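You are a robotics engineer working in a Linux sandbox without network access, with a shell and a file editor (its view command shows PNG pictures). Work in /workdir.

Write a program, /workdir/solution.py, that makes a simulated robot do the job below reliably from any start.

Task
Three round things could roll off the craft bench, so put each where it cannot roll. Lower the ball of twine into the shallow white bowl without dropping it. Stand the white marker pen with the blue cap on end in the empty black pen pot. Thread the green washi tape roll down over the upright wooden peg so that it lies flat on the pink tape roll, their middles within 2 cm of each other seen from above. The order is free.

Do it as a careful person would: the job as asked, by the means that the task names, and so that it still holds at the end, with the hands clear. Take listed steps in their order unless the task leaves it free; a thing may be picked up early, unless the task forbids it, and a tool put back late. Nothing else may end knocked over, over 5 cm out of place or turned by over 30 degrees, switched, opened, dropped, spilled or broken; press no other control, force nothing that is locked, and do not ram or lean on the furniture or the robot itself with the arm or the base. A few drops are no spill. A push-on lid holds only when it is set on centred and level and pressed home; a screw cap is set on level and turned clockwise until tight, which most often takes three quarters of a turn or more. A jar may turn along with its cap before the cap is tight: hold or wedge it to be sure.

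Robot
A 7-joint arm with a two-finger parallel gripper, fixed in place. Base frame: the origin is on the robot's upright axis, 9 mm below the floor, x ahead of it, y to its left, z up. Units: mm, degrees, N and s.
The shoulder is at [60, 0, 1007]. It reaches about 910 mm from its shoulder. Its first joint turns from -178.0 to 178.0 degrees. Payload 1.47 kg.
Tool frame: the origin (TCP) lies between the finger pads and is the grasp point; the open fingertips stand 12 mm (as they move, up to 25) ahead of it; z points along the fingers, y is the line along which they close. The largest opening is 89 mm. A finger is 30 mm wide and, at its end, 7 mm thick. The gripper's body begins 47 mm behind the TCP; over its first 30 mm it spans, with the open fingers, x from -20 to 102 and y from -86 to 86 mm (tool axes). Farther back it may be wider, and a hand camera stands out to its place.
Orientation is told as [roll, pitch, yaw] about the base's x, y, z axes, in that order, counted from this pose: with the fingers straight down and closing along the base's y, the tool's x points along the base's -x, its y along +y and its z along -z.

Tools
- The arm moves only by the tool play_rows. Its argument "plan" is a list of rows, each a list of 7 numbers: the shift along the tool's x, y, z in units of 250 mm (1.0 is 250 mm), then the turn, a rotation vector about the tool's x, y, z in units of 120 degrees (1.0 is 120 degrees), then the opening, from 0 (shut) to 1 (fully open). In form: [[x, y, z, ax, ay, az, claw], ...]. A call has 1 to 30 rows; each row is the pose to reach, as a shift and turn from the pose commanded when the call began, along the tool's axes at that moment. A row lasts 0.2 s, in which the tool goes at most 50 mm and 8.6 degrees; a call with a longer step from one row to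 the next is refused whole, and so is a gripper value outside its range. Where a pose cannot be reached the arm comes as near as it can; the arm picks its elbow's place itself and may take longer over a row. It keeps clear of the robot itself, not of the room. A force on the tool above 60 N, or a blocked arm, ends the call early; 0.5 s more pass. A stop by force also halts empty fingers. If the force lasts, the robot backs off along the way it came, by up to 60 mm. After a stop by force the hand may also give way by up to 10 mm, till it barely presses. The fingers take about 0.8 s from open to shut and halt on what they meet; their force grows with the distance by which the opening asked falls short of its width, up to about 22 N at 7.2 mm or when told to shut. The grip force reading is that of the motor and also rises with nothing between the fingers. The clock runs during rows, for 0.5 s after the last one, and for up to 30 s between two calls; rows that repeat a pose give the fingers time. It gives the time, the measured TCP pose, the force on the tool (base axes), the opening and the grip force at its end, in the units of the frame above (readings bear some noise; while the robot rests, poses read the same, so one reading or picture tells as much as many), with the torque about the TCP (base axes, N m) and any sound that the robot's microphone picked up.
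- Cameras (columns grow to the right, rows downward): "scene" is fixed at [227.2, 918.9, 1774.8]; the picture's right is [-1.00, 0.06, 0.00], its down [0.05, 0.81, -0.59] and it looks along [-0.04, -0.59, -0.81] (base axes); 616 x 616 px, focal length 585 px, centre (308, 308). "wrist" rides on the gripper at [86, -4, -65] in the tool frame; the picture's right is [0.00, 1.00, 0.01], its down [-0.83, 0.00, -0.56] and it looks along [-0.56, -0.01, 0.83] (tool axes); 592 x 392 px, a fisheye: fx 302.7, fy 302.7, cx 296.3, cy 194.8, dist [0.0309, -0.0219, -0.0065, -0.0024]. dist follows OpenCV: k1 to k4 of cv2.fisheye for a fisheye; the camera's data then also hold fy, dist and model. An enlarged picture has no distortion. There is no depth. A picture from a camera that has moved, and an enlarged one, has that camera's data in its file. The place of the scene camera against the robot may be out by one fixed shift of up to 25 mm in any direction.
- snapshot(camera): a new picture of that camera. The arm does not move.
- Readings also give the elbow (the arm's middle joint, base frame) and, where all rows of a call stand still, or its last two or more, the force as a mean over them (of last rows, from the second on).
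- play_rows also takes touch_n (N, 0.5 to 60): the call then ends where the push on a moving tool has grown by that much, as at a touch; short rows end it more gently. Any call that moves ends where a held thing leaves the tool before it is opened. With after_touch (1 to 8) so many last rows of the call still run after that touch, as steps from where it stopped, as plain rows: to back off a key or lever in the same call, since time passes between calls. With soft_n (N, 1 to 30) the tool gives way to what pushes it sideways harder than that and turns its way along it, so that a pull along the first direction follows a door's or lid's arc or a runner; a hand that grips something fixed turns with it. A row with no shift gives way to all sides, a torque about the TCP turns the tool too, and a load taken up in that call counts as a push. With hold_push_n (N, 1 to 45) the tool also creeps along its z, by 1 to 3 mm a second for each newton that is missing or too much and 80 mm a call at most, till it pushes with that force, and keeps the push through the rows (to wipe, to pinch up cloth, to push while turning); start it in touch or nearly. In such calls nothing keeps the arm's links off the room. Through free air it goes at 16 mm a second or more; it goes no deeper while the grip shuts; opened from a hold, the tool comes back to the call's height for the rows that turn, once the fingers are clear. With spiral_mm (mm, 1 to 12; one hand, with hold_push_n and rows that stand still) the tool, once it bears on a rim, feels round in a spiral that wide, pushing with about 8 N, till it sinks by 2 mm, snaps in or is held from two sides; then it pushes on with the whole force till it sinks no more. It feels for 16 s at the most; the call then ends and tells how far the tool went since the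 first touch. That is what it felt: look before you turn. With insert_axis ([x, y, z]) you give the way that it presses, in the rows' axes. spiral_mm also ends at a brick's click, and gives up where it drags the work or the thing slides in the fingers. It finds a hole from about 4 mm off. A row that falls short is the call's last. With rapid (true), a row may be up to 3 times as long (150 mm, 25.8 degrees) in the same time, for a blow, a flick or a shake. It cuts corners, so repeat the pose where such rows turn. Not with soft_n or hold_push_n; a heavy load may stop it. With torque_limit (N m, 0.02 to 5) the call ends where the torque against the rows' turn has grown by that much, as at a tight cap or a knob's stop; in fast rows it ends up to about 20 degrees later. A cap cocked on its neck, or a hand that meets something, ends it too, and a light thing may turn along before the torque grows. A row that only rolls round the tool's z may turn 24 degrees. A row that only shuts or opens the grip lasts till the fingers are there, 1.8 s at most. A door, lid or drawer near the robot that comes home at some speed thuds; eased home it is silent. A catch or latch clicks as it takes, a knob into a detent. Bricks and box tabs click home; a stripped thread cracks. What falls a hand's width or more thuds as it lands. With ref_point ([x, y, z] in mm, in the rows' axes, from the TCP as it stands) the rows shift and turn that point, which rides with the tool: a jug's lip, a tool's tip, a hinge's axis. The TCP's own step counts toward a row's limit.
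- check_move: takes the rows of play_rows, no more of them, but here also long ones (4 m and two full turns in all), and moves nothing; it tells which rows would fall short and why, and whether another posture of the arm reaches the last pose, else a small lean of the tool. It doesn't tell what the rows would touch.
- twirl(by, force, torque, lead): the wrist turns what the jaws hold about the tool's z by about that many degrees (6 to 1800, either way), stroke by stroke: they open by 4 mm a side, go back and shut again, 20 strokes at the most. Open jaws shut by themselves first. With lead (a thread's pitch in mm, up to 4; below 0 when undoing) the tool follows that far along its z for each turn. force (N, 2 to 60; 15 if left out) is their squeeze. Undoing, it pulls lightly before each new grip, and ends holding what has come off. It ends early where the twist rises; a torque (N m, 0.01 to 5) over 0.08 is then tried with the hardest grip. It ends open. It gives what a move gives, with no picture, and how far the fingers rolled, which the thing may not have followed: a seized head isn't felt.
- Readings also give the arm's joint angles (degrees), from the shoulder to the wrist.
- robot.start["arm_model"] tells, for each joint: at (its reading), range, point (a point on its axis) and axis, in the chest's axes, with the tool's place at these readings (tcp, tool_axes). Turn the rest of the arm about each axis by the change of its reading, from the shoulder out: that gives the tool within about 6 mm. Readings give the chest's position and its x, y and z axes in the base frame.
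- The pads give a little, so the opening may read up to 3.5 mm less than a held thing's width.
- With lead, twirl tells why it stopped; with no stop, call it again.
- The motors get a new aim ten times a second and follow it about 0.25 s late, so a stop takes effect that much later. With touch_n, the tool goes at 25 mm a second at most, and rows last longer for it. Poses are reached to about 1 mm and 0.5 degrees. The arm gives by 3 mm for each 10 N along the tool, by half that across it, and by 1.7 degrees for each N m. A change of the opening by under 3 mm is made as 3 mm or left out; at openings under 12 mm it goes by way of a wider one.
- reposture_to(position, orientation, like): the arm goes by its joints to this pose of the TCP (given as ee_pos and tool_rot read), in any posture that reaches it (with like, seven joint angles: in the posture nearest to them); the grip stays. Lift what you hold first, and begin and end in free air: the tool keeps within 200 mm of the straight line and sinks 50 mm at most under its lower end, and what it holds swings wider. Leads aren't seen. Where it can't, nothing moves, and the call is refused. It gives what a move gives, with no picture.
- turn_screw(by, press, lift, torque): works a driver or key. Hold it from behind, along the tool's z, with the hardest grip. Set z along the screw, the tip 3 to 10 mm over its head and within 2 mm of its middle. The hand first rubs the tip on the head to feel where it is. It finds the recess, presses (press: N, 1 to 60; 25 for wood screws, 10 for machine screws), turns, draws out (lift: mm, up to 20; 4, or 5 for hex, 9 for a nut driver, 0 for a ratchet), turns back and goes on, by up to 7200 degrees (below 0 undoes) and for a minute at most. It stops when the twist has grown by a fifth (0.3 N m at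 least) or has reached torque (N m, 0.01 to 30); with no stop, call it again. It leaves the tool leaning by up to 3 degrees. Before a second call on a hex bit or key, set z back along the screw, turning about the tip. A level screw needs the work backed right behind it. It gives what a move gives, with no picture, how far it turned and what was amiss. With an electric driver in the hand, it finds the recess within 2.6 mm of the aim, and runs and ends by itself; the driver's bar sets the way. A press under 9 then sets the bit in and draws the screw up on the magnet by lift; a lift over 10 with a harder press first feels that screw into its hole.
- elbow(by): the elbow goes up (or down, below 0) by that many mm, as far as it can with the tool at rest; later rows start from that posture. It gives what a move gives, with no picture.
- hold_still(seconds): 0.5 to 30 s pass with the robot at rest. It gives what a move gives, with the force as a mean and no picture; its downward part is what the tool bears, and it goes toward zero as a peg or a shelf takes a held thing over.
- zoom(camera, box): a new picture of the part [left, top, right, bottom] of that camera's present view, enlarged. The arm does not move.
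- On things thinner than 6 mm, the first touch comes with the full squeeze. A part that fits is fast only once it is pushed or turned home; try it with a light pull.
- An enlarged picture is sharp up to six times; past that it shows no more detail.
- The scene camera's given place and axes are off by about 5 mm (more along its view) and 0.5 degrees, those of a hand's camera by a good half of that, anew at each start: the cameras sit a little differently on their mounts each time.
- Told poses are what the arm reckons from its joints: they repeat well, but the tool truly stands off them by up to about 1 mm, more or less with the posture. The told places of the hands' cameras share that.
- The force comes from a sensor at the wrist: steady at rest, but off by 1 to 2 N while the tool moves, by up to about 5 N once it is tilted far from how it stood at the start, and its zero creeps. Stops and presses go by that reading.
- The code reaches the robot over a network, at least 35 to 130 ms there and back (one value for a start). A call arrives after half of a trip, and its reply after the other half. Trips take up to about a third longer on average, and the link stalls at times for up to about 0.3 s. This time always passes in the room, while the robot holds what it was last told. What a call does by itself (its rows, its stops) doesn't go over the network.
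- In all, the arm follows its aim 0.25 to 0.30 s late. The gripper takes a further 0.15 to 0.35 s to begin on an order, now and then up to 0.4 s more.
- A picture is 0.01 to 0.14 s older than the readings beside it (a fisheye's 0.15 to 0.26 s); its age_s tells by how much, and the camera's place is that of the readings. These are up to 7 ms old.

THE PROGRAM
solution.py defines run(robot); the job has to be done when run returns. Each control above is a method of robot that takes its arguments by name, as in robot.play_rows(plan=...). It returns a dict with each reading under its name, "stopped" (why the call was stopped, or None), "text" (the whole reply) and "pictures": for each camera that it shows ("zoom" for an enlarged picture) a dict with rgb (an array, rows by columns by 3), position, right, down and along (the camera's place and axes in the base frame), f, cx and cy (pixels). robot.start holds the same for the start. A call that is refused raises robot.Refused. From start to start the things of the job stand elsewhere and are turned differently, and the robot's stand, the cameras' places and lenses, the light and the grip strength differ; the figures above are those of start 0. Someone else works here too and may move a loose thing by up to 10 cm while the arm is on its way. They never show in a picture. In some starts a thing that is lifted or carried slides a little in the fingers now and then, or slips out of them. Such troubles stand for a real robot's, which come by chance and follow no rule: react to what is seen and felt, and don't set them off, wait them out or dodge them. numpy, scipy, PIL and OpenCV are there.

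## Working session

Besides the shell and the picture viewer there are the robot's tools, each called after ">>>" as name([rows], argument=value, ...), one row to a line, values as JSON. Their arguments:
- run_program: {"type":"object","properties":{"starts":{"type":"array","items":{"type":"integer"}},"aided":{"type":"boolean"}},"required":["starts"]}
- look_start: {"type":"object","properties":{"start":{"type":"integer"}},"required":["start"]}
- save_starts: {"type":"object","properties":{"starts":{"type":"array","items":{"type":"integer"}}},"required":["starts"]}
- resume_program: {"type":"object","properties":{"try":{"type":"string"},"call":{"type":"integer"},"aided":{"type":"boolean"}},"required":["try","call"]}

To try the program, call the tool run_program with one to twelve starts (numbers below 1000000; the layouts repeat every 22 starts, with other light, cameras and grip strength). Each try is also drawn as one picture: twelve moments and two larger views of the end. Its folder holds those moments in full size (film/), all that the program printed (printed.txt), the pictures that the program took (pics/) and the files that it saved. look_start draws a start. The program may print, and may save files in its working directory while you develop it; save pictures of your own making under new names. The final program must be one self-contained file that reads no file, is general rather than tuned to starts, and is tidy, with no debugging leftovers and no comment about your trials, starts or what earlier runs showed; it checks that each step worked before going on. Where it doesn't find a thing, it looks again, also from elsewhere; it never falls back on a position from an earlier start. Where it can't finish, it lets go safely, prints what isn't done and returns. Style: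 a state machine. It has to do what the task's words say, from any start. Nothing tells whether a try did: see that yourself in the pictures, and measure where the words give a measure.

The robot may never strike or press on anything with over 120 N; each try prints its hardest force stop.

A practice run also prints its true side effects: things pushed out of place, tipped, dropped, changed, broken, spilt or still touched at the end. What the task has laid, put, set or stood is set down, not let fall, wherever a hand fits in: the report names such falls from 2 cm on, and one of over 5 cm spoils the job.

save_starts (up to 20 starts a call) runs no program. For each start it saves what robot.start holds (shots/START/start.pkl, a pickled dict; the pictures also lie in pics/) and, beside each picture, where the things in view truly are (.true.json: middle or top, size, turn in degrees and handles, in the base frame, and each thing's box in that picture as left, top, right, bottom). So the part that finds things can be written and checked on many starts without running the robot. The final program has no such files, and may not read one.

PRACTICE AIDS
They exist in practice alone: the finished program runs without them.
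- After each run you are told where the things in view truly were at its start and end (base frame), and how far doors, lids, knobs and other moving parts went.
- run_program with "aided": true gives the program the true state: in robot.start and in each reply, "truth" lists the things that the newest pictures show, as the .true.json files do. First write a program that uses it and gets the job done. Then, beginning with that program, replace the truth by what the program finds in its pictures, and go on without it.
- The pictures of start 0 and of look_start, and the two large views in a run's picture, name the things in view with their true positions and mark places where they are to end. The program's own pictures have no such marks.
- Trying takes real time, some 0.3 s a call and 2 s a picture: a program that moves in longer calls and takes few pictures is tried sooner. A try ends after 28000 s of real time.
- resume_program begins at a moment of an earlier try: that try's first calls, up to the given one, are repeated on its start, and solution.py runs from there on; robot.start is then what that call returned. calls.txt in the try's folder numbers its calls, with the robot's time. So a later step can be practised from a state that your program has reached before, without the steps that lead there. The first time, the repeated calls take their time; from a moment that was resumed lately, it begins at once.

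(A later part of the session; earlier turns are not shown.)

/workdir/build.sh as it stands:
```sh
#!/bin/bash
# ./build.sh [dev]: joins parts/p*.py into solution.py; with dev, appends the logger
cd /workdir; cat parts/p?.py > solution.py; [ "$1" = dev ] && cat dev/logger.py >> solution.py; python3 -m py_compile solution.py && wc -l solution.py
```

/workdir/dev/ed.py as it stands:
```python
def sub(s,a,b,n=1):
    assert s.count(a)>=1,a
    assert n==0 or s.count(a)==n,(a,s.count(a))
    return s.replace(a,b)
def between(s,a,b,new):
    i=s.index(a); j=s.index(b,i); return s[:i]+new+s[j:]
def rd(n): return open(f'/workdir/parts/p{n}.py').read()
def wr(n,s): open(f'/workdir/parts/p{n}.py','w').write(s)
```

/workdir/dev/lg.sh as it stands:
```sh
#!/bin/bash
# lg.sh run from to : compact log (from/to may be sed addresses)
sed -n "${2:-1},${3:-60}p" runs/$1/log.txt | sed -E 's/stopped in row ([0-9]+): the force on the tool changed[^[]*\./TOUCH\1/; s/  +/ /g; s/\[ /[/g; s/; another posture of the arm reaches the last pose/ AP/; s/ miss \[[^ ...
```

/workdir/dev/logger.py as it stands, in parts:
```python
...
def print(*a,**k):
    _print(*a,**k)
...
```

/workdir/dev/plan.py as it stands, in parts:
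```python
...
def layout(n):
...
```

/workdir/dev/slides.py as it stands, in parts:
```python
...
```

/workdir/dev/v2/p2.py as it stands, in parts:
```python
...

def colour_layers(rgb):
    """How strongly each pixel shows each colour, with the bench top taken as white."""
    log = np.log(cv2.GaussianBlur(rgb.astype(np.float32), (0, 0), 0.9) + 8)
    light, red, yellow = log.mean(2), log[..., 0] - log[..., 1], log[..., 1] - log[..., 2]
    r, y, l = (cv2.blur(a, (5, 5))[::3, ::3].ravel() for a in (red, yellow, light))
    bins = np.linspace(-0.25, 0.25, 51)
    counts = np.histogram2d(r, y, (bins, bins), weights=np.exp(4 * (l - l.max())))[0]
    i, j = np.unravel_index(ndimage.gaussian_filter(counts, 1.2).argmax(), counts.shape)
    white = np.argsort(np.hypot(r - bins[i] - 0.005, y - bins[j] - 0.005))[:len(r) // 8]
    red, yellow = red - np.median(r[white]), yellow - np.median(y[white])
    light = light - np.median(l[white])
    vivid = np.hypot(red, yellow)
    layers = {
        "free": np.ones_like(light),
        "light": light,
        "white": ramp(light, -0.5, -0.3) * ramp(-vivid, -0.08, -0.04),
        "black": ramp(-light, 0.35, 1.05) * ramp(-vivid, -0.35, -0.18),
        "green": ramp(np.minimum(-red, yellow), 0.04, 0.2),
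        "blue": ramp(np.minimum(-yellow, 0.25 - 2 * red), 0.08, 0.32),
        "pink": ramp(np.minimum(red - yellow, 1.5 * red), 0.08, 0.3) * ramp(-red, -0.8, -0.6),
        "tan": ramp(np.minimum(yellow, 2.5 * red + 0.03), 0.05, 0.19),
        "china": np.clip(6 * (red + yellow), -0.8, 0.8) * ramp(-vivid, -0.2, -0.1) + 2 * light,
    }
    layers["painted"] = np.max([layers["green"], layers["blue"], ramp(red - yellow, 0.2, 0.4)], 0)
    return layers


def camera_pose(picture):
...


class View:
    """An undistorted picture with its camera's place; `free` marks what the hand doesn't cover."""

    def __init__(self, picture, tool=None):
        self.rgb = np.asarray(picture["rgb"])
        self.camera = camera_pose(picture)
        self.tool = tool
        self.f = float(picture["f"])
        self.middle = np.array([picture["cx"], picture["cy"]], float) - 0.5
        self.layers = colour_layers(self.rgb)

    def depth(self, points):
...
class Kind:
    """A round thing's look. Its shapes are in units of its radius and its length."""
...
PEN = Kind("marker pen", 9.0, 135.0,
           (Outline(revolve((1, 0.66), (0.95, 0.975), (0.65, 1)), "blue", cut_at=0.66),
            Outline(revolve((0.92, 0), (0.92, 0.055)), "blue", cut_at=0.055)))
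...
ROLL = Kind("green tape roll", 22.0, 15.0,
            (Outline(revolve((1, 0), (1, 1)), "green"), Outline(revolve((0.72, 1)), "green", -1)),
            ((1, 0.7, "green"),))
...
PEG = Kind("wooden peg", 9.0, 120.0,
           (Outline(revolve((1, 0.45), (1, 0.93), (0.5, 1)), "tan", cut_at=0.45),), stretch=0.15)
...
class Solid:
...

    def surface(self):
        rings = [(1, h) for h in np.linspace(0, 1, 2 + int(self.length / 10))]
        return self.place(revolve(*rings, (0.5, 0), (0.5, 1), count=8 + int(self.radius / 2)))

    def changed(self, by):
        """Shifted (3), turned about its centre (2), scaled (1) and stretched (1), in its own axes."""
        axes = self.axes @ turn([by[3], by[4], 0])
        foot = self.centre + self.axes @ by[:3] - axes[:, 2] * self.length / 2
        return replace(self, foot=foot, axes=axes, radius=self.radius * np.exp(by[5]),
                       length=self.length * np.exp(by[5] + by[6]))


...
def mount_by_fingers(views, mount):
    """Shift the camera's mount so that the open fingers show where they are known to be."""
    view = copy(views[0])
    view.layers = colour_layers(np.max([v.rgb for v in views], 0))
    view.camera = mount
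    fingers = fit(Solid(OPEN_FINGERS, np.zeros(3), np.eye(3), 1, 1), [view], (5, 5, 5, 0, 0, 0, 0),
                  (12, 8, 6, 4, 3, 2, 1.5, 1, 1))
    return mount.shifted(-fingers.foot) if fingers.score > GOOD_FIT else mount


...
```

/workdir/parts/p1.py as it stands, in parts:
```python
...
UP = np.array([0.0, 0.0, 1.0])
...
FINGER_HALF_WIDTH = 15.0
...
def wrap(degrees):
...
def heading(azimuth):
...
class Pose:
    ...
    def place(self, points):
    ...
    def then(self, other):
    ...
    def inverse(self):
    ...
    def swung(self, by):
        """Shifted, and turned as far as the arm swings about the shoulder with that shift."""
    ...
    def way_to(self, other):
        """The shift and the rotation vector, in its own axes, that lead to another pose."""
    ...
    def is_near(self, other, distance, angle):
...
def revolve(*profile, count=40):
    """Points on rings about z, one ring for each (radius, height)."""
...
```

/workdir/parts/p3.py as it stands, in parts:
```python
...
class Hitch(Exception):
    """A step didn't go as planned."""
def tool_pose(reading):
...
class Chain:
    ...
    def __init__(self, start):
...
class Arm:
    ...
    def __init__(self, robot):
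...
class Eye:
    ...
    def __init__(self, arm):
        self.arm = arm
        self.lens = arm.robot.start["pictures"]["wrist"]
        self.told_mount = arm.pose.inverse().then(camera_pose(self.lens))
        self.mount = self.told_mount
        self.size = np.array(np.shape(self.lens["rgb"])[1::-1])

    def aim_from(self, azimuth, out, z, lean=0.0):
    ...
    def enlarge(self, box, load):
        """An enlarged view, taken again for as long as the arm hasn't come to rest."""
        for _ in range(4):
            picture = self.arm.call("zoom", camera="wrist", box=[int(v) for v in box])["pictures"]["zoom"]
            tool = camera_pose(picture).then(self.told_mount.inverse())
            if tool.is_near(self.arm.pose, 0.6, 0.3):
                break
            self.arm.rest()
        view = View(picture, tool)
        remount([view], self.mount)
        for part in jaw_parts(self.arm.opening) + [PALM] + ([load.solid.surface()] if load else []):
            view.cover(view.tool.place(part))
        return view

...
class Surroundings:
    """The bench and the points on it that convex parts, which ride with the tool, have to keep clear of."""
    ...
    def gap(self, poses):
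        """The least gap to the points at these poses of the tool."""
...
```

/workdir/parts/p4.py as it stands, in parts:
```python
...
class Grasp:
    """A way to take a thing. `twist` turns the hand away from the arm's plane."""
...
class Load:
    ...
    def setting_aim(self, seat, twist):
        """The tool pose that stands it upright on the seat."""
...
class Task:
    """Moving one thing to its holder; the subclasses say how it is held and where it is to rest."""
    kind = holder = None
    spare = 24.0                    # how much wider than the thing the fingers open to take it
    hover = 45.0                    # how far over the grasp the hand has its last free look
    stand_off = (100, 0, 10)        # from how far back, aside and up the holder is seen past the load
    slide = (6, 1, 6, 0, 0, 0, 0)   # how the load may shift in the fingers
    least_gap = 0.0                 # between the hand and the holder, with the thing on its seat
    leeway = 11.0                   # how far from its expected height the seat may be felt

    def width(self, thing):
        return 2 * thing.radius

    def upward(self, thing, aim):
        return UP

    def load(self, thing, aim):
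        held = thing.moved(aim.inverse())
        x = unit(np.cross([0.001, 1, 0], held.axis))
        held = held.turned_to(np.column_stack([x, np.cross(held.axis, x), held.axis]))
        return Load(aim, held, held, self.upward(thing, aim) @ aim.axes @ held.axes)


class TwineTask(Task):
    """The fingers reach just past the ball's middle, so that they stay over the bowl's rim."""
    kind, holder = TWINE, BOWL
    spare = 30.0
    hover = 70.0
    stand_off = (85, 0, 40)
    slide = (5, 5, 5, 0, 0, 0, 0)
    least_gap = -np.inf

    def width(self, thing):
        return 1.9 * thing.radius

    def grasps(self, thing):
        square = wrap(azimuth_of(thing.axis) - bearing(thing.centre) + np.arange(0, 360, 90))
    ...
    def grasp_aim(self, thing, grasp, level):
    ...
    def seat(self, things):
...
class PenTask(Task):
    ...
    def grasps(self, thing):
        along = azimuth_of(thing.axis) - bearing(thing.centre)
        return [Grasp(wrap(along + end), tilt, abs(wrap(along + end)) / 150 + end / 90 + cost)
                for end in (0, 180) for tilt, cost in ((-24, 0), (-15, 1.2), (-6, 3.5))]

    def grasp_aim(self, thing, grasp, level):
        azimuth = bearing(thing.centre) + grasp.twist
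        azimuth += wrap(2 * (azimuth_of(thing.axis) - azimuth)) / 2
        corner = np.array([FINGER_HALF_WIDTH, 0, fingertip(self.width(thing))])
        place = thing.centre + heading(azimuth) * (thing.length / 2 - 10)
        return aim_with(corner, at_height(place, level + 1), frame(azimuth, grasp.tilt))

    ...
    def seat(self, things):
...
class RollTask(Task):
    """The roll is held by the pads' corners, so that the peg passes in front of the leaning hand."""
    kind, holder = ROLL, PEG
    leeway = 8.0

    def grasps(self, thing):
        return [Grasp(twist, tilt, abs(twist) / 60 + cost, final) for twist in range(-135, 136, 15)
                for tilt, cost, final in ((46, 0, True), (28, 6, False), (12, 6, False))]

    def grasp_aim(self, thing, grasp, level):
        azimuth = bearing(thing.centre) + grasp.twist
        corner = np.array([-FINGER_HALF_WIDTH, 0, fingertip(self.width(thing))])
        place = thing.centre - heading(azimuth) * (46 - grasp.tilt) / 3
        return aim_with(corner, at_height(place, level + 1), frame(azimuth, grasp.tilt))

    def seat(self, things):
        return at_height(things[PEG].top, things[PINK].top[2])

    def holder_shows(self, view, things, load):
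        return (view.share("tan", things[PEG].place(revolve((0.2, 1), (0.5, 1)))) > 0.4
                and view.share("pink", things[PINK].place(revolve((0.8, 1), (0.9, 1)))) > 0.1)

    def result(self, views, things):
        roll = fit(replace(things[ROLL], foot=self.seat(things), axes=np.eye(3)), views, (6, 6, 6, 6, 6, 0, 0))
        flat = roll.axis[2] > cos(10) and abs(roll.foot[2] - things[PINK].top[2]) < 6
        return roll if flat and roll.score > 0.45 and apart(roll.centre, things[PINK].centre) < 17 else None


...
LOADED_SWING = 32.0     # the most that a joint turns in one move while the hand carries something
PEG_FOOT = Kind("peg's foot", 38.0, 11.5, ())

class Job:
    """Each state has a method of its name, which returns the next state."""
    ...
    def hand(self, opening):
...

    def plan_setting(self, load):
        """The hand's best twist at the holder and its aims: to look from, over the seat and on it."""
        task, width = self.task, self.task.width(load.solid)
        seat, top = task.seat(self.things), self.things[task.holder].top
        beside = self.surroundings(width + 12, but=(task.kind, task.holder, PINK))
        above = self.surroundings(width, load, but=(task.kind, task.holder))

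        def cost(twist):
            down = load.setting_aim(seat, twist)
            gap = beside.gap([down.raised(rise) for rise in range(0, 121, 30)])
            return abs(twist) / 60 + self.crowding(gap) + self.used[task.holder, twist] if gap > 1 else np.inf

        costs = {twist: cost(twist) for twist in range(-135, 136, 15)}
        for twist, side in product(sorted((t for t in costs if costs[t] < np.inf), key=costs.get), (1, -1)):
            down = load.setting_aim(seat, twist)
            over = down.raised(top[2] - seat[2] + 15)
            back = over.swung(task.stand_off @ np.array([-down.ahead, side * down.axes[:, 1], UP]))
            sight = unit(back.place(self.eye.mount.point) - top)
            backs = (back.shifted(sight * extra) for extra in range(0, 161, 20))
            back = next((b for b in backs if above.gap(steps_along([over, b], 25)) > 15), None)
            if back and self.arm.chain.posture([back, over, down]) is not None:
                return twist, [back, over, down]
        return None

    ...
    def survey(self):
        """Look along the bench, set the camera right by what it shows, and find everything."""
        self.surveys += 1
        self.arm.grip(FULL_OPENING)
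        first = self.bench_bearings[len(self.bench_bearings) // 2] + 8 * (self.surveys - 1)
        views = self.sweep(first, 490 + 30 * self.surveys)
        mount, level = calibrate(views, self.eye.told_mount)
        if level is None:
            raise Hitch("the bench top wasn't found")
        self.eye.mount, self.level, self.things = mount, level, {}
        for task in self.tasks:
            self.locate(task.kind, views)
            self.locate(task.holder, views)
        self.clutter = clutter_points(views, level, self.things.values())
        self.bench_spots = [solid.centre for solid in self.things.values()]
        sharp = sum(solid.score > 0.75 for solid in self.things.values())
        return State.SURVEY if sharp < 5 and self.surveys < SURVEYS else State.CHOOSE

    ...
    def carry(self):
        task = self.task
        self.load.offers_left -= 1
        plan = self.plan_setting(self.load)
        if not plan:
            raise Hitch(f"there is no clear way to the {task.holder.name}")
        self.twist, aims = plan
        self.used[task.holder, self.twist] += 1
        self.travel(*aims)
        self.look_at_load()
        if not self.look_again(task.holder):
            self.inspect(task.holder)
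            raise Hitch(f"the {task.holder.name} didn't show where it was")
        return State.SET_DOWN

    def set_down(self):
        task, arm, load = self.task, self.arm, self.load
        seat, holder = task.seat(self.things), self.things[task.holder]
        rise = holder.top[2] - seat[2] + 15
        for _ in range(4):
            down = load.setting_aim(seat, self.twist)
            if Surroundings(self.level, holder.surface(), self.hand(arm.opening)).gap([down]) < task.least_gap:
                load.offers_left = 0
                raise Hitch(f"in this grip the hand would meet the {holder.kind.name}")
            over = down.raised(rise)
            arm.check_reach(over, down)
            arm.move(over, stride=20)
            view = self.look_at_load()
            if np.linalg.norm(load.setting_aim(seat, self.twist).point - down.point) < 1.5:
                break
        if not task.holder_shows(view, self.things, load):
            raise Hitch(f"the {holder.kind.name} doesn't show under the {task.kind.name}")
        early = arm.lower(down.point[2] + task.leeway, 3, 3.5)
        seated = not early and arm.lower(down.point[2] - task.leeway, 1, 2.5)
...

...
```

```bash
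cd /workdir && python3 -c "
import cv2
im=cv2.imread('runs/019_start28/fits.png'); cv2.imwrite('view/a.png',im[:540,:])
" && grep -n "plan_grasp\|!!\|fit look_at_load marker" runs/019_start42/log.txt | cut -c1-170; n=$(grep -n "== set_down marker" runs/019_start42/log.txt | tail -1 | cut -d: -f1); W=200 dev/lg.sh 019_start42 $n $((n+12)); cat dev/plan.py | head -70
```

```text
51:    plan_grasp Grasp(twist=0, tilt=3, cost=0.0, final=True)
124:    plan_grasp Grasp(twist=0, tilt=46, cost=0.0, final=True)
197:    plan_grasp Grasp(twist=-145.4405238570555, tilt=-24, cost=0.96960349238037, final=True)
213:    fit look_at_load marker pen c[460.3 370.5 758.7] ax[-18 -98   0] r7.8 l116.0 s0.70 d [ 1.1  0.1 -0.2] tool [-31.5   0.   38.7]
214:    fit look_at_load marker pen c[460.4 372.1 757.5] ax[-18 -98   1] r7.8 l116.0 s0.69 d [ 1.2  1.7 -1.4] tool [-32.4   0.3  40.4]
225:    fit look_at_load marker pen c[270.3 556.7 884.9] ax[ -1   2 100] r7.8 l116.0 s0.56 d [-0.6  0.9 -0.1] tool [-31.3   0.   38.5]
226:    fit look_at_load marker pen c[271.2 557.6 883.2] ax[ -1   1 100] r7.8 l116.0 s0.61 d [ 0.9  0.9 -1.5] tool [-32.3  -0.1  40.4]
230:!! SET_DOWN: in this grip the hand would meet the pen pot
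265:    plan_grasp Grasp(twist=-145.06588283622932, tilt=-24, cost=0.9671058855748621, final=True)
281:    fit look_at_load marker pen c[461.8 371.  759.9] ax[-18 -98   0] r7.7 l115.9 s0.68 d [ 0.8  0.1 -0.2] tool [-31.9   0.2  37.3]
282:    fit look_at_load marker pen c[461.9 372.2 758.6] ax[-17 -99   1] r7.7 l115.9 s0.70 d [ 0.9  1.3 -1.5] tool [-32.4   0.3  39. ]
295:    fit look_at_load marker pen c[357.6 614.4 885.3] ax[ -2   0 100] r7.7 l115.9 s0.56 d [-0.8  0.1 -0.1] tool [-31.7   0.1  37.2]
296:    fit look_at_load marker pen c[357.4 616.  883.6] ax[ -2  -2 100] r7.7 l115.9 s0.62 d [-0.3  1.6 -1.5] tool [-32.6  -0.   39.4]
300:!! SET_DOWN: in this grip the hand would meet the pen pot
346:    plan_grasp Grasp(twist=35.11270549366648, tilt=-24, cost=2.23408470329111, final=True)
362:    fit look_at_load marker pen c[463.6 373.7 759.1] ax[-21 -98   0] r7.8 l116.0 s0.75 d [ 0.4 -0.2 -0.3] tool [-31.1  -0.1  37.7]
363:    fit look_at_load marker pen c[463.9 374.3 758.7] ax[-21 -98  -1] r7.8 l116.0 s0.89 d [ 0.7  0.4 -0.7] tool [-30.3   0.1  37.8]
374:    fit look_at_load marker pen c[243.1 558.5 885.6] ax[   0    0 -100] r7.8 l116.0 s0.48 d [ 0.2 -0.4  0. ] tool [-31.   -0.   37.3]
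375:    fit look_at_load marker pen c[243.  558.6 885.2] ax[   0    0 -100] r7.8 l116.0 s0.48 d [-0.3 -0.1 -0.1] tool [-31.4  -0.1  37.5]
381:    fit look_at_load marker pen c[264.2 662.7 875.2] ax[   0    0 -100] r7.8 l116.0 s0.95 d [ 0.4 -0.2 -0.3] tool [-31.2  -0.1  37.7]
382:    fit look_at_load marker pen c[264.3 662.5 876.3] ax[   1    1 -100] r7.8 l116.0 s0.93 d [0.3 0.  0.8] tool [-30.2   0.1  37.3]
435:!! ball of twine: in its place
436:!! green tape roll: in its place
437:!! marker pen: in its place
== set_down marker pen
234 play 8 t305 [245.4 652.1 919. ] F [-0.6 -0.3 0.3] op 14.4 q [84 30 2 101 -92 51 125] pen[265 663 872 90]tool[-33.8 -0.4 39.6]
 fit look_at_load marker pen c[264.2 662.7 875.2] ax[0 0 -100] r7.8 l116.0 s0.95 d [0.4 -0.2 -0.3] tool [-31.2 -0.1 37.7]
 fit look_at_load marker pen c[264.3 662.5 876.3] ax[1 1 -100] r7.8 l116.0 s0.93 d [0.3 0. 0.8] tool [-30.2 0.1 37.3]
 share black 1.00
236 play 29 t311 [245.4 652.2 835.7] F [-0.2 0.1 0. ] op 14.4 q [85 40 1 99 -97 52 135] pen[265 663 789 90]tool[-33.6 -0.3 39.4]
237 play 24 t315 [244.9 652. 826. ] F [-0.2 0. 1.1] op 14.4 q [85 41 1 99 -98 52 136] stopped in row 14: the force on the tool changed by as much as was asked; the commanded pose now lies on the row's
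238 play 4 t316 [244.8 652.1 826. ] F [-0.2 -0.2 0.3] op 25.2 q [85 41 1 99 -98 52 136] 
239 play 11 t319 [245.1 652. 930.1] F [-0.3 -0.3 0.3] op 25.2 q [83 29 3 101 -91 52 124] 
== check marker pen
 route (0, 1, 0)
import sys,re,pickle,glob,time,os
os.environ['OMP_NUM_THREADS']='1'; os.environ['OPENBLAS_NUM_THREADS']='1'
exec(''.join(open(f).read() for f in sorted(glob.glob('/workdir/parts/p*.py'))))
np.set_printoptions(precision=0,suppress=True,linewidth=250)
KINDS={k.name:k for k in (TWINE,BOWL,ROLL,PEG,PEN,POT)}
def layout(n):
    f=sorted(glob.glob(f'/workdir/runs/00[789]_start{n}/log.txt')+glob.glob(f'/workdir/runs/011_start{n}/log.txt'))[-1]; T={}
    for l in open(f):
        m=re.match(r'\s+locate (.*) \1 c\[(.*?)\] ax\[(.*?)\] r(\S+) l(\S+)',l)
        if m and (KINDS[m[1]] not in T or KINDS[m[1]] in(BOWL,)):
            c,ax=np.array(m[2].split(),float),unit(np.array(m[3].split(),float)); k=KINDS[m[1]]
            T[k]=Solid(k,c-ax*float(m[5])/2,np.eye(3) if ax[2]>.7 else frame(azimuth_of(ax),90),float(m[4]),float(m[5]),1)
        if l.startswith('level'): lev=float(l.split()[1])
    T[PINK]=Solid(PINK,T[PEG].foot+UP*11.5,np.eye(3),T[ROLL].radius,T[ROLL].length)
    return T,lev
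class R: start=pickle.load(open('/workdir/runs/017_start8/start.pkl','rb')); Refused=KeyError
def one(a):
    n,seed=a; T,lev=layout(n); j=Job(R); j.level=lev; j.things=dict(T); j.bench_spots=[s.centre for s in T.values()]; rng=np.random.default_rng(seed*100+n); out=[]
    for task in j.tasks:
        j.task=task; t0=time.time()
        if seed:
            for k in [(task.kind,task.kind,task.holder)[seed%3]]:
                if k is PEG: continue
                for _ in range(50):
                    s=j.things[k].moved(Pose(heading(rng.uniform(0,360))*rng.uniform(50,100),np.eye(3)))
                    if k is PEN: s=s.turned_to(frame(rng.uniform(0,360),90))
                    o=np.vstack([x.surface() for kk,x in j.things.items() if kk is not k])
                    if cKDTree(o[:,:2]).query(s.surface()[:,:2])[0].min()>18 and apart(s.centre,SHOULDER)>375: j.things[k]=s; break
        th=j.things[task.kind]; head=f'{task.kind.name[:4]} r{apart(th.centre,SHOULDER):.0f}>{apart(j.things[task.holder].centre,SHOULDER):.0f}'
        try:
            j.tasks=list(j.tasks); g=j.plan_grasp(); aim=task.grasp_aim(th,g,lev); ld=task.load(th,aim); ch=j.arm.chain
            q=ch.posture([aim.raised(task.hover),aim]); j.things.pop(task.kind); head+=f' g{g.twist:.0f}/{g.tilt}'
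            if not g.final:
                j.load=ld; j.arm.reading=dict(R.start,opening=task.width(th)); a2=j.plan_free_spot(); j.load=None; head+=f' aside {apart(a2.point,aim.point):.0f}'
                j.things[task.kind]=th=ld.solid.moved(a2); g=j.plan_grasp(); aim=task.grasp_aim(th,g,lev); ld=task.load(th,aim); q=ch.posture([aim.raised(task.hover),aim]); j.things.pop(task.kind); head+=f' g{g.twist:.0f}/{g.tilt}'
                if not g.final: raise Hitch('still')
            tw,aims=j.plan_setting(ld); q2=ch.posture(aims); w=j.surroundings(task.width(th),ld).route(ch,q,q2)
            out.append(head+f' s{tw} w{w[0]},{len(w[1])},{w[2]}'+(f' {q2.astype(int)[[1,3,4,5]].tolist()}' if task.kind is PEN else ''))
            j.things[task.kind]=ld.solid.moved(aims[2])
        except Hitch as h: out.append(head+' FAIL '+str(h)); j.things[task.kind]=th
        if time.time()-t0>4: out[-1]+=' %.0fs'%(time.time()-t0)
    return f'{n}.{seed} '+' | '.join(out)
if __name__=='__main__':
    from multiprocessing import Pool
    seeds=eval(sys.argv[1])
    with Pool(os.cpu_count()) as p:
        for l in p.imap(one,[(n,s) for s in seeds for n in range(22)]): print(l)
```

View /workdir/view/a.png

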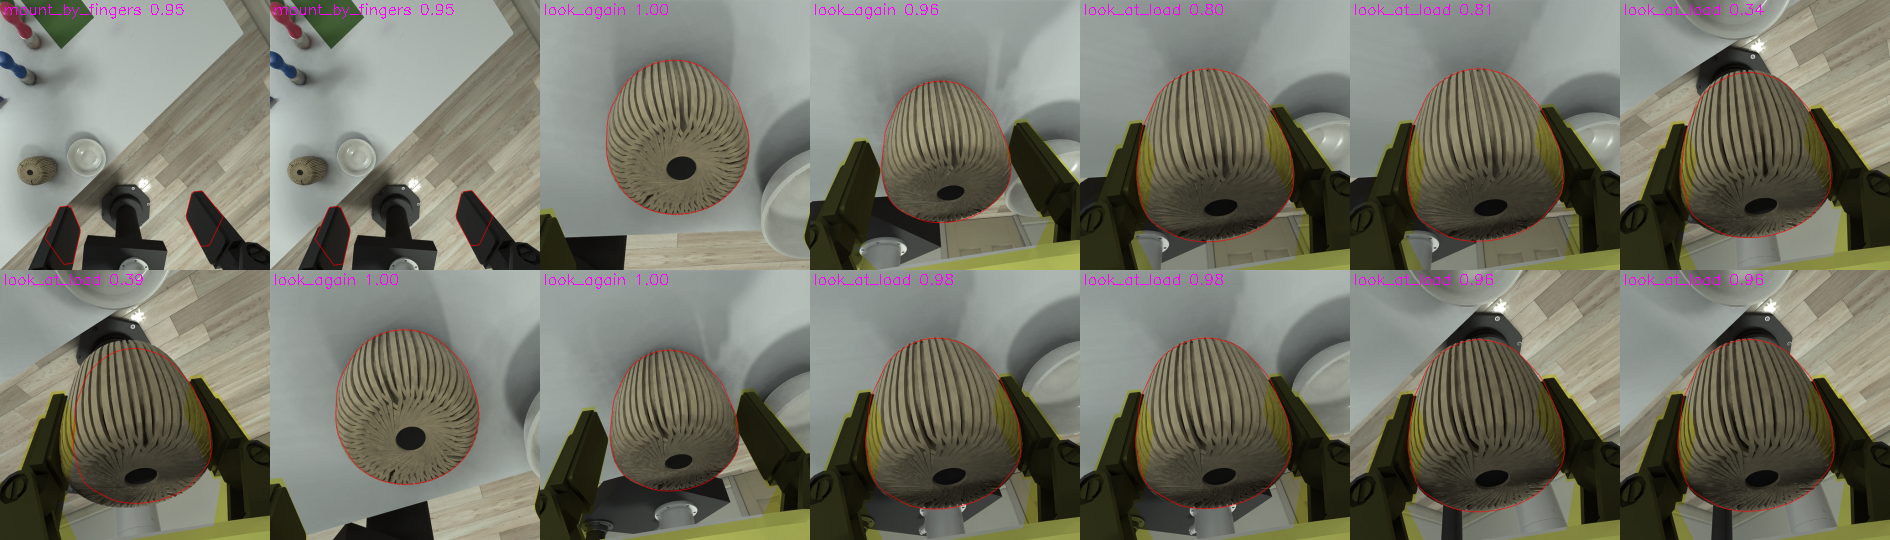

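```bash
cd /workdir && ls runs/019_start28/pics | head -5; ls runs/019_start28/pics | wc -l; cat > dev/white.py <<'E'
import sys,glob,cv2,numpy as np
from scipy import ndimage
def white(rgb):
    log = np.log(cv2.GaussianBlur(rgb.astype(np.float32), (0, 0), 0.9) + 8)
    light, red, yellow = log.mean(2), log[..., 0] - log[..., 1], log[..., 1] - log[..., 2]
    r, y, l = (cv2.blur(a, (5, 5))[::3, ::3].ravel() for a in (red, yellow, light))
    bins = np.linspace(-0.25, 0.25, 51)
    counts = np.histogram2d(r, y, (bins, bins), weights=np.exp(4 * (l - l.max())))[0]
    i, j = np.unravel_index(ndimage.gaussian_filter(counts, 1.2).argmax(), counts.shape)
    w = np.argsort(np.hypot(r - bins[i] - 0.005, y - bins[j] - 0.005))[:len(r) // 8]
    return np.median(r[w]),np.median(y[w]),np.median(l[w])
for d in sys.argv[1:]:
    fs=sorted(glob.glob(d+'/pics/*zoom*.png')+glob.glob(d+'/pics/*zoom*.jpg')); W=np.array([white(cv2.imread(f)[:,:,::-1]) for f in fs]); m=np.median(W,0)
    dev=np.hypot(*(W-m)[:,:2].T)
    print(d[-12:],len(fs),m.round(3),'dev50/90 %.3f %.3f'%(np.median(dev),np.percentile(dev,90)),'light',(np.percentile(W[:,2],[0,10,90,100])-m[2]).round(2),[(fs[i].split('/')[-1][:3],*(W[i]-m).round(2).tolist()) for i in np.where(dev>.03)[0]])
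E
python3 dev/white.py runs/019* | sed -E 's/([0-9]\.[0-9]{2})[0-9]{6,}/\1/g'
```

```text
000_scene.json
000_scene.png
000_wrist.json
000_wrist.png
005_zoom.json
124
/019_start22 60 [0.013 0.015 5.15 ] dev50/90 0.009 0.013 light [-0.24 -0.17  0.14  0.23] []
/019_start26 141 [0.056 0.065 4.958] dev50/90 0.015 0.049 light [-0.22 -0.13  0.12  0.19] [('040', 0.02, 0.03, -0.03), ('042', 0.02, 0.03, 0.0), ('044', 0.02, 0.03, -0.0), ('046', 0.02, 0.03, -0.02), ('051', 0.02, 0.03, 0.01), ('053', 0.02, 0.03, -0.00), ('055', 0.02, 0.03, 0.03), ('058', 0.02, 0.03, -0.07), ('093', 0.02, 0.03, -0.07), ('095', 0.02, 0.03, -0.00), ('098', 0.02, 0.03, -0.05), ('100', 0.02, 0.03, -0.05), ('155', 0.02, 0.03, -0.00), ('158', 0.02, 0.03, 0.05), ('160', 0.02, 0.03, 0.03), ('162', 0.02, 0.03, 0.0), ('164', 0.02, 0.03, 0.03), ('166', 0.02, 0.03, -0.05), ('168', 0.02, 0.03, -0.02), ('171', 0.02, 0.03, -0.00), ('175', 0.02, 0.03, -0.01), ('177', 0.02, 0.03, -0.01), ('179', 0.02, 0.03, -0.02), ('182', 0.02, 0.03, -0.02), ('196', 0.02, 0.03, 0.00), ('198', 0.02, 0.03, -0.07), ('200', 0.02, 0.03, -0.07), ('202', 0.02, 0.03, -0.07), ('239', 0.01, 0.02, 0.05), ('244', 0.01, 0.02, 0.05), ('246', 0.01, 0.02, 0.02), ('248', 0.01, 0.02, 0.00), ('250', 0.01, 0.02, 0.02), ('271', 0.01, 0.02, 0.07), ('273', 0.01, 0.02, 0.00), ('275', 0.01, 0.02, 0.05), ('277', 0.01, 0.02, 0.07), ('314', 0.01, 0.02, -0.05), ('331', 0.01, 0.02, 0.07), ('333', 0.01, 0.02, 0.03), ('335', 0.01, 0.02, 0.07), ('337', 0.01, 0.02, 0.00), ('379', 0.01, 0.02, -0.05), ('395', 0.01, 0.02, -0.01), ('397', 0.01, 0.02, -0.01), ('399', 0.01, 0.02, 0.05), ('401', 0.01, 0.02, -0.03), ('419', 0.02, 0.03, 0.02), ('421', 0.02, 0.03, -0.00), ('423', 0.02, 0.03, 0.05), ('425', 0.02, 0.03, -0.07)]
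/019_start27 46 [3.000e-03 2.500e-02 5.131e+00] dev50/90 0.001 0.008 light [-0.15 -0.11  0.15  0.23] []
/019_start28 60 [-0.047  0.025  5.169] dev50/90 0.001 0.012 light [-0.14 -0.1   0.13  0.17] [('054', 0.07, 0.10, -0.11)]
/019_start29 44 [-0.054 -0.085  5.02 ] dev50/90 0.022 0.046 light [-0.22 -0.12  0.17  0.22] [('019', 0.02, 0.02, -0.11), ('022', 0.02, 0.03, 0.02), ('047', 0.01, 0.02, 0.01), ('048', 0.02, 0.03, -0.00), ('052', 0.03, 0.05, -0.05), ('062', 0.01, 0.02, 0.05), ('066', 0.02, 0.03, -0.01), ('184', 0.01, 0.02, 0.07), ('187', 0.02, 0.03, -0.07)]
/019_start35 87 [4.500e-02 5.000e-03 5.099e+00] dev50/90 0.009 0.013 light [-0.15 -0.08  0.12  0.21] []
/019_start36 53 [-0.014  0.055  5.055] dev50/90 0.002 0.013 light [-0.18 -0.11  0.13  0.21] []
/019_start38 67 [ 0.006 -0.055  5.293] dev50/90 0.001 0.013 light [-0.28 -0.15  0.11  0.17] []
/019_start39 101 [ 0.014 -0.053  5.044] dev50/90 0.008 0.020 light [-0.31 -0.16  0.13  0.21] []
/019_start42 68 [-0.075 -0.025  5.066] dev50/90 0.013 0.036 light [-0.17 -0.1   0.15  0.24] [('022', 0.01, 0.02, -0.0), ('025', 0.01, 0.02, 0.00), ('037', 0.01, 0.02, -0.00), ('042', 0.01, 0.02, 0.07), ('047', 0.01, 0.02, 0.03), ('050', 0.01, 0.02, -0.10), ('051', 0.01, 0.02, 0.05), ('055', 0.02, 0.03, -0.07), ('065', 0.01, 0.02, 0.01), ('069', 0.01, 0.02, -0.00), ('292', 0.01, 0.02, -0.01), ('294', 0.01, 0.02, 0.01), ('296', 0.01, 0.02, -0.05), ('298', 0.01, 0.02, 0.00), ('302', 0.01, 0.02, 0.00)]
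/019_start43 56 [4.000e-03 3.500e-02 5.188e+00] dev50/90 0.013 0.024 light [-0.3  -0.16  0.16  0.21] [('057', 0.01, 0.02, -0.03), ('061', 0.02, 0.03, -0.20)]
```

```bash
cd /workdir && cat > /tmp/g.py <<'E'
import sys; sys.argv=['x']; __name__='x'
exec(open('/workdir/dev/plan.py').read())
for n in (20,21,5,8):
    T,lev=layout(n); j=Job(R); j.level=lev; j.things=T
    for task in j.tasks[1:]:
        th=T[task.kind]; h=T[task.holder]; out=[]
        for g in [g for g in task.grasps(th) if g.final][:3 if task.kind is PEN else 1]:
            ld=task.load(th,task.grasp_aim(th,g,lev)); down=ld.setting_aim(task.seat(T),0); pts=h.surface(); wall=pts[np.hypot(*(pts-h.foot)[:,:2].T)>.9*h.radius]
            out.append((g.tilt,*[round(float(Surroundings(lev,p,j.hand(task.width(th))).gap([down])),1) for p in (pts,wall)]))
        print(n,task.kind.name,out)
E
python3 /tmp/g.py; python3 dev/slides.py 019 | cut -c1-200 | head -40; grep "==\|!!\|plan_grasp\|locate" runs/019_start26/log.txt | cut -c1-120 | sed -n 1,60p | grep -v choose
```

```text
20 green tape roll [(46, 12.3, 12.3)]
20 marker pen [(-24, -0.3, 6.6), (-15, -1.5, 3.9), (-6, -2.7, -1.4)]
21 green tape roll [(46, 12.8, 12.8)]
21 marker pen [(-24, 1.7, 10.7), (-15, 1.2, 7.1), (-6, -0.2, 2.2)]
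5 green tape roll [(46, 12.3, 12.3)]
5 marker pen [(-24, 1.4, 10.4), (-15, 0.9, 6.0), (-6, -1.6, 2.0)]
8 green tape roll [(46, 11.6, 11.6)]
8 marker pen [(-24, 4.5, 16.1), (-15, 4.4, 11.5), (-6, 3.4, 6.5)]
019_start22 ['39:approach:ball moved [518. 104. 883.   3.]', '40:approach:ball moved [520. 103. 883.   0.]']
019_start26 ['66:approach:ball moved [473. 461. 853.   0.]', '67:approach:ball moved [470. 463. 853.   0.]']
019_start27 []
019_start28 []
019_start29 []
019_start35 ['39:approach:ball moved [624. 241. 758.   0.]', '40:approach:ball moved [647. 244. 758.   0.]']
019_start36 ['128:approach:pen moved [302. 444. 766.   0.]']
019_start38 []
019_start39 ['58:approach:ball moved [387. 331. 874.   1.]']
019_start42 []
019_start43 []
== survey 
    locate ball of twine ball of twine c[516.  421.9 855.9] ax[  0   0 100] r38.2 l73.0 s0.99
    locate white bowl white bowl c[628.3 277.7 837.5] ax[  0   0 100] r51.5 l36.3 s0.96
    locate green tape roll green tape roll c[249.2 470.1 827.9] ax[  0   0 100] r23.6 l16.1 s1.00
    locate wooden peg wooden peg c[308.5 573.  882.2] ax[  0   0 100] r9.4 l123.3 s0.92
    locate marker pen marker pen c[314.6 398.7 829.3] ax[80 59  0] r9.9 l148.1 s0.95
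    locate pen pot pen pot c[145.7 612.5 873.5] ax[  0   0 100] r44.9 l108.3 s1.00
== find ball of twine
    locate white bowl white bowl c[629.9 278.4 836.5] ax[  0   0 100] r51.3 l36.0 s1.00
    locate ball of twine ball of twine c[517.3 423.4 855.1] ax[  0   0 100] r38.1 l72.5 s0.99
== approach ball of twine
    plan_grasp Grasp(twist=0, tilt=3, cost=0.0, final=True)
!! APPROACH: the ball of twine is no longer where it was
== recover ball of twine
== find ball of twine
    locate white bowl white bowl c[629.8 278.1 836.5] ax[  0   0 100] r51.3 l36.0 s1.00
    locate ball of twine ball of twine c[470.3 462.1 855.6] ax[  0   0 100] r37.8 l72.2 s0.98
== approach ball of twine
    plan_grasp Grasp(twist=0, tilt=3, cost=0.0, final=True)
== take ball of twine
== carry ball of twine
== set_down ball of twine
== check ball of twine
== find green tape roll
    locate wooden peg wooden peg c[307.8 574.  882.2] ax[  0   0 100] r9.4 l123.6 s0.79
    locate green tape roll green tape roll c[248.9 470.3 827.9] ax[  0   0 100] r23.1 l15.7 s0.95
== approach green tape roll
    plan_grasp Grasp(twist=0, tilt=46, cost=0.0, final=True)
== take green tape roll
== carry green tape roll
== set_down green tape roll
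== check green tape roll
== find marker pen
    locate pen pot pen pot c[145.5 613.5 872.9] ax[  0   0 100] r45.1 l107.2 s1.00
    locate marker pen marker pen c[314.2 399.1 828. ] ax[80 60  0] r10.0 l150.0 s0.79
== approach marker pen
    plan_grasp Grasp(twist=-20.7404646011384, tilt=-24, cost=0.13826976400758934, final=True)
== take marker pen
== carry marker pen
== set_down marker pen
== check marker pen
== review marker pen
== review marker pen
== finish marker pen
!! ball of twine: in its place
!! green tape roll: in its place
!! marker pen: in its place
```

```bash
cd /workdir && cat > /tmp/h.py <<'E'
import sys,json,glob,re,pickle
exec(''.join(open(f).read() for f in sorted(glob.glob('/workdir/parts/p*.py'))))
np.set_printoptions(precision=2,suppress=True)
d='runs/019_start26'
fs=sorted(glob.glob(d+'/pics/*zoom.json'))
prev=None
for f in fs[9:24]:
    p=json.load(open(f)); c=camera_pose(p)
    print(f[-13:],c.point,p.get('age_s'), *( [np.linalg.norm(x).round(2) for x in prev.way_to(c)] if prev else [])); prev=c
print(p)
E
python3 /tmp/h.py; sed -n 44,75p runs/019_start26/log.txt | cut -c1-130
```

```text
032_zoom.json [  20.1  518.2 1308.1] 0.201
034_zoom.json [  20.1  518.2 1308.1] 0.181 0.0 0.0
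040_zoom.json [ 581.9  358.9 1127. ] 0.198 611.37 60.28
042_zoom.json [ 581.9  358.9 1127.1] 0.188 0.1 0.01
044_zoom.json [ 581.9  358.9 1127.1] 0.203 0.0 0.0
046_zoom.json [ 581.9  358.9 1127. ] 0.193 0.1 0.0
051_zoom.json [ 660.8  198.  1126.9] 0.196 179.21 16.27
053_zoom.json [ 660.8  198.  1126.9] 0.176 0.0 0.01
055_zoom.json [ 660.8  198.  1126.9] 0.201 0.0 0.0
058_zoom.json [ 660.8  198.  1126.9] 0.181 0.0 0.0
063_zoom.json [ 572.4  353.1 1127. ] 0.197 178.53 16.52
066_zoom.json [ 449.9  484.9 1126.9] 0.18 179.94 16.48
068_zoom.json [ 449.9  484.9 1126.9] 0.195 0.0 0.0
071_zoom.json [ 449.9  484.9 1126.9] 0.175 0.0 0.0
073_zoom.json [ 449.9  484.9 1126.9] 0.19 0.0 0.0
{'position': [449.9, 484.9, 1126.9], 'right': [0.77, -0.6341, -0.0708], 'down': [-0.6174, -0.7686, 0.1676], 'along': [-0.1607, -0.0854, -0.9833], 'f': 450.7, 'cx': 16.3, 'cy': 412.7, 'age_s': 0.19}
    locate marker pen marker pen c[314.6 398.7 829.3] ax[80 59  0] r9.9 l148.1 s0.95
    locate pen pot pen pot c[145.7 612.5 873.5] ax[  0   0 100] r44.9 l108.3 s1.00
== choose 
== find ball of twine
    route (0, 1, 0)
32   repo like9 t37 [ 537.2  319.7 1031.3] miss [-0.6  0.9  0.7] F [ 0.2  0.2 -0.1] op 88.8 q [ 42   3  -8 109   1  46  -1]  
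33   hold  t38 [ 537.2  319.7 1031.2] F [ 0.1  0.1 -0.1] op 88.8 q [ 42   3  -8 109   1  46  -1]  
34   zoom 
35   hold  t39 [ 537.2  319.7 1031.2] F [ 0.2  0.2 -0.3] op 88.8 q [ 42   3  -8 109   1  46  -1]  
36   zoom 
37   hold  t40 [ 537.2  319.7 1031.2] F [ 0.2  0.2 -0.2] op 88.8 q [ 42   3  -8 109   1  46  -1]  
38   zoom 
39   hold  t42 [ 537.2  319.7 1031.2] F [ 0.1  0.2 -0.2] op 88.8 q [ 42   3  -8 109   1  46  -1]  
40   zoom 
41   hold  t43 [ 537.2  319.7 1031.2] F [ 0.   0.1 -0.1] op 88.8 q [ 42   3  -8 109   1  46  -1]  
    route (0, 1, 0)
42   repo like0 t44 [ 606.9  171.8 1030.9] miss [-1.1 -0.   0.3] F [ 0.1 -0.3  0.1] op 88.8 q [ 17   3   0 109   0  46   0]  
43   hold  t45 [ 606.9  172.8 1031.1] F [0.  0.  0.3] op 88.8 q [ 17   3   0 109   0  46   0]  
44   zoom 
45   hold  t47 [ 606.9  172.8 1031.1] F [0.  0.  0.1] op 88.8 q [ 17   3   0 109   0  46   0]  
46   zoom 
47   hold  t48 [ 606.9  172.7 1031.1] F [0.1 0.1 0.1] op 88.8 q [ 17   3   0 109   0  46   0]  
48   zoom 
49   hold  t49 [ 606.9  172.8 1031.1] F [0.  0.1 0.2] op 88.8 q [ 17   3   0 109   0  46   0]  
50   zoom 
51   hold  t50 [ 606.9  172.8 1031. ] F [-0.1 -0.1  0.2] op 88.8 q [ 17   3   0 109   0  46   0]  
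    locate white bowl white bowl c[629.9 278.4 836.5] ax[  0   0 100] r51.3 l36.0 s1.00
    route (0, 1, 0)
52   repo like8 t52 [ 527.7  313.7 1031. ] miss [ 0.8 -1.   0.3] F [0.1 0.1 0.2] op 88.8 q [ 25   1   8 111   0  46   0]  
53   hold  t54 [ 527.6  313.8 1031. ] F [0.  0.  0.1] op 88.8 q [ 25   1   8 111   0  46   0]  
54   zoom 
    route (0, 1, 0)
```

```bash
cd /workdir && cat > /tmp/h.py <<'E'
import sys,json,glob,re,pickle
exec(''.join(open(f).read() for f in sorted(glob.glob('/workdir/parts/p*.py'))))
np.set_printoptions(precision=2,suppress=True,linewidth=200)
for d in sorted(glob.glob('runs/019*')):
    st=pickle.load(open(d+'/start.pkl','rb')); tm=tool_pose(st).inverse().then(camera_pose(st['pictures']['wrist']))
    fs=sorted(glob.glob(d+'/pics/*zoom.json')); P=[]
    for l in open(d+'/log.txt'):
        m=re.match(r'\d+ +(repo|hold|play).*? t\d+ \[(.*?)\]',l)
        if m: p=np.array(m[2].split(),float)
        if re.match(r'\d+ +zoom',l): P.append(p)
    D=np.array([camera_pose(json.load(open(f))).then(tm.inverse()).inverse().place(p) for f,p in zip(fs,P)])
    print(d[-8:],st['tool_rot'],'mean',D.mean(0),'sd',D.std(0),'n>0.6',(np.linalg.norm(D,axis=1)>.6).sum(),len(D))
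    if d.endswith('26'): print(D[[0,3,6,9,12,16,19,21,30,34,38]].T)
E
python3 /tmp/h.py
```

```text
_start22 [0.0, -0.1, 0.1] mean [-0.17  0.26 -0.13] sd [0.17 0.29 0.18] n>0.6 13 60
_start26 [0.1, 0.0, -0.1] mean [-0.09  0.64 -0.14] sd [0.17 0.14 0.17] n>0.6 122 141
[[-0.14 -0.06 -0.01 -0.39 -0.02  0.08 -0.16 -0.27  0.14 -0.03  0.1 ]
 [ 0.43  0.72  0.31  0.54  0.76  0.65  0.55  0.61  0.76  0.57  0.83]
 [-0.41  0.02 -0.09 -0.21 -0.08 -0.05  0.01 -0.09  0.1  -0.05 -0.02]]
_start27 [0.0, 0.0, 0.0] mean [-0.01  0.21  0.01] sd [0.14 0.11 0.16] n>0.6 0 46
_start28 [0.0, 0.0, -0.1] mean [ 0.33 -0.12 -0.15] sd [0.14 0.17 0.17] n>0.6 9 60
_start29 [-0.1, -0.1, 0.0] mean [0.11 0.09 0.01] sd [0.19 0.15 0.16] n>0.6 0 44
_start35 [0.0, 0.0, 0.1] mean [ 0.31  0.35 -0.07] sd [0.16 0.15 0.19] n>0.6 40 87
_start36 [-0.2, 0.0, 0.1] mean [ 0.08 -0.08  0.15] sd [0.19 0.17 0.13] n>0.6 4 53
_start38 [0.0, 0.0, 0.0] mean [-0.17 -0.34 -0.26] sd [0.16 0.19 0.15] n>0.6 28 67
_start39 [0.1, 0.1, -0.1] mean [0.27 0.47 0.1 ] sd [0.18 0.15 0.19] n>0.6 67 101
_start42 [0.0, -0.2, 0.0] mean [0.06 0.15 0.24] sd [0.16 0.17 0.17] n>0.6 8 68
_start43 [0.1, 0.0, 0.0] mean [0.21 0.24 0.24] sd [0.21 0.14 0.19] n>0.6 14 56
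```

```bash
cd /workdir && mkdir -p dev/v3 && cp parts/*.py dev/v3/ && cat > /tmp/e.py <<'E'
exec(open('/workdir/dev/ed.py').read())
s=rd(2)
s=between(s,'def colour_layers(rgb):','    vivid = np.hypot','''def log_colours(rgb):
    """How red, how yellow and how light each pixel is."""
    log = np.log(cv2.GaussianBlur(rgb.astype(np.float32), (0, 0), 0.9) + 8)
    return log[..., 0] - log[..., 1], log[..., 1] - log[..., 2], log.mean(2)


def bench_colour(rgb, usual=None):
    """The commonest light, pale colour of a picture, near the usual one if that is known."""
    r, y, l = (cv2.blur(a, (5, 5))[::3, ::3].ravel() for a in log_colours(rgb))
    strange = 0 if usual is None else np.hypot(r - usual[0], y - usual[1]) / 0.05
    bins = np.linspace(-0.25, 0.25, 51)
    counts = np.histogram2d(r, y, (bins, bins), weights=np.exp(4 * (l - l.max()) - strange ** 2))[0]
    i, j = np.unravel_index(ndimage.gaussian_filter(counts, 1.2).argmax(), counts.shape)
    nearest = np.argsort(np.hypot(r - bins[i] - 0.005, y - bins[j] - 0.005))[:len(r) // 8]
    return [float(np.median(values[nearest])) for values in (r, y, l)]


def colour_layers(rgb, white):
    """How strongly each pixel shows each colour, measured against the given white."""
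    red, yellow, light = (values - zero for values, zero in zip(log_colours(rgb), white))
''')
s=sub(s,'def __init__(self, picture, tool=None):','def __init__(self, picture, tool, usual_white=None):')
s=sub(s,'        self.layers = colour_layers(self.rgb)\n','        self.white = bench_colour(self.rgb, usual_white)\n        self.layers = colour_layers(self.rgb, self.white)\n')
s=sub(s,'''    view = copy(views[0])
    view.layers = colour_layers(np.max([v.rgb for v in views], 0))
''','''    view, lightest = copy(views[0]), np.max([v.rgb for v in views], 0)
    view.layers = colour_layers(lightest, bench_colour(lightest))
''')
s=between(s,'    def surface(self):','    def changed','''    def wall(self):
        rings = [(1, h) for h in np.linspace(0, 1, 2 + int(self.length / 10))]
        return self.place(revolve(*rings, count=8 + int(self.radius / 2)))

    def surface(self):
        return np.vstack([self.wall(), self.place(revolve((0.5, 0), (0.5, 1), count=8 + int(self.radius / 2)))])

''')
wr(2,s)
s=rd(3)
s=sub(s,'        self.mount = self.told_mount\n','        self.mount = self.told_mount\n        self.usual_white = None\n')
s=sub(s,'tool.is_near(self.arm.pose, 0.6, 0.3)','tool.is_near(self.arm.pose, 1.3, 0.5)')
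s=sub(s,'View(picture, tool)','View(picture, tool, self.usual_white)')
wr(3,s)
s=rd(4)
s=sub(s,'stand_off = (85, 0, 40)','stand_off = (40, 0, 10)')
s=sub(s,'    kind, holder = ROLL, PEG\n    leeway = 8.0\n','    kind, holder = ROLL, PEG\n')
s=sub(s,'    leeway = 11.0                   # how far from its expected height the seat may be felt\n','')
s=sub(s,'task.leeway','SEAT_LEEWAY',2)
s=sub(s,'PEG_FOOT = Kind(','SEAT_LEEWAY = 12.0      # how far from its expected height a seat may be felt\nPEG_FOOT = Kind(')
s=sub(s,'''        return [Grasp(wrap(along + end), tilt, abs(wrap(along + end)) / 150 + end / 90 + cost)
                for end in (0, 180) for tilt, cost in ((-24, 0), (-15, 1.2), (-6, 3.5))]
''','''        return [Grasp(wrap(along + end), tilt, abs(wrap(along + end)) / 150 + end / 90 + cost, tilt < 0)
                for end in (0, 180) for tilt, cost in ((-24, 0), (-15, 1.2), (-6, 3.5), (0, 9))]
''')
s=sub(s,'heading(azimuth) * (thing.length / 2 - 10)','heading(azimuth) * (thing.length / 2 - 10 if grasp.final else FINGER_HALF_WIDTH)')
s=sub(s,'''        self.eye.mount, self.level, self.things = mount, level, {}
''','''        self.eye.mount, self.level, self.things = mount, level, {}
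        self.eye.usual_white = np.median([view.white for view in views], 0)
''')
s=sub(s,'''    def plan_setting(self, load):
        """The hand's best twist at the holder and its aims: to look from, over the seat and on it."""
''','''    def clears_holder(self, load):
        """Whether the hand stays off the holder when it has the load on its seat."""
        task = self.task
        holder = Surroundings(self.level, self.things[task.holder].wall(), self.hand(task.width(load.solid)))
        return holder.gap([load.setting_aim(task.seat(self.things), 0)]) > task.least_gap

    def plan_setting(self, load):
        """The hand's best twist at the holder and its aims: to look from, over the seat and on it."""
        if not self.clears_holder(load):
            return None
''')
s=sub(s,'''            back = over.swung(task.stand_off @ np.array([-down.ahead, side * down.axes[:, 1], UP]))
''','''            inward = down.axes[:, 1] * np.sign(down.axes[:, 1] @ (np.mean(self.bench_spots, 0) - seat))
            back = over.swung(task.stand_off @ np.array([-down.ahead, side * inward, UP]))
''')
s=sub(s,'''            down = load.setting_aim(seat, self.twist)
            if Surroundings(self.level, holder.surface(), self.hand(arm.opening)).gap([down]) < task.least_gap:
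                load.offers_left = 0
                raise Hitch(f"in this grip the hand would meet the {holder.kind.name}")
''','''            if not self.clears_holder(load):
                raise Hitch(f"in this grip the hand would meet the {holder.kind.name}")
            down = load.setting_aim(seat, self.twist)
''')
s=sub(s,'''        if not plan:
            raise Hitch''','''        if not plan:
            self.load.offers_left = 0
            raise Hitch''')
wr(4,s)
E
python3 /tmp/e.py && ./build.sh dev && time python3 dev/plan.py "range(0,16)" > /tmp/plan.txt; grep FAIL /tmp/plan.txt | cut -c1-230; grep -c aside /tmp/plan.txt; grep "mark.*aside" /tmp/plan.txt | sed 's/ball.*| mark/mark/'
```

```text
1536 solution.py
13.7 ball r540>642 g0/3 s0 w0,1,0 | gree r716>655 FAIL there is no clear way to take the green tape roll | mark r473>622 g-107/-24 s-30 w0,1,40 [-7, 142, -107, 39]
21.7 ball r529>637 g0/3 s0 w0,1,0 | gree r422>623 g-30/46 s0 w0,1,0 | mark r568>541 FAIL there is no clear way to take the marker pen
17.8 ball r496>825 FAIL there is no clear way to take the ball of twine 28s | gree r579>675 g15/46 s0 w0,1,0 | mark r536>691 g118/-24 s0 w0,1,0 [0, 134, 0, -20]
10.12 ball r466>532 g0/3 s0 w0,1,0 | gree r415>599 g-30/46 s0 w0,1,40 | mark r578>711 FAIL there is no clear way to take the marker pen
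15
4.3 mark r558>618 g-4/0 aside 40 g-4/-15 s-30 w0,1,0 [-19, 141, -103, 43]
8.8 mark r403>381 g-92/0 aside 36 g-92/-15 s-45 w150,2,90 [-32, 150, -80, 74]
8.11 mark r403>397 g-92/0 aside 19 g-92/-15 s-45 w150,2,90 [-29, 148, -82, 72]
8.14 mark r403>462 g-92/0 aside 51 g-92/-15 s-30 w150,1,40 [-34, 151, -95, 45]
real	2m41.355s
user	5m4.252s
sys	0m1.123s
```

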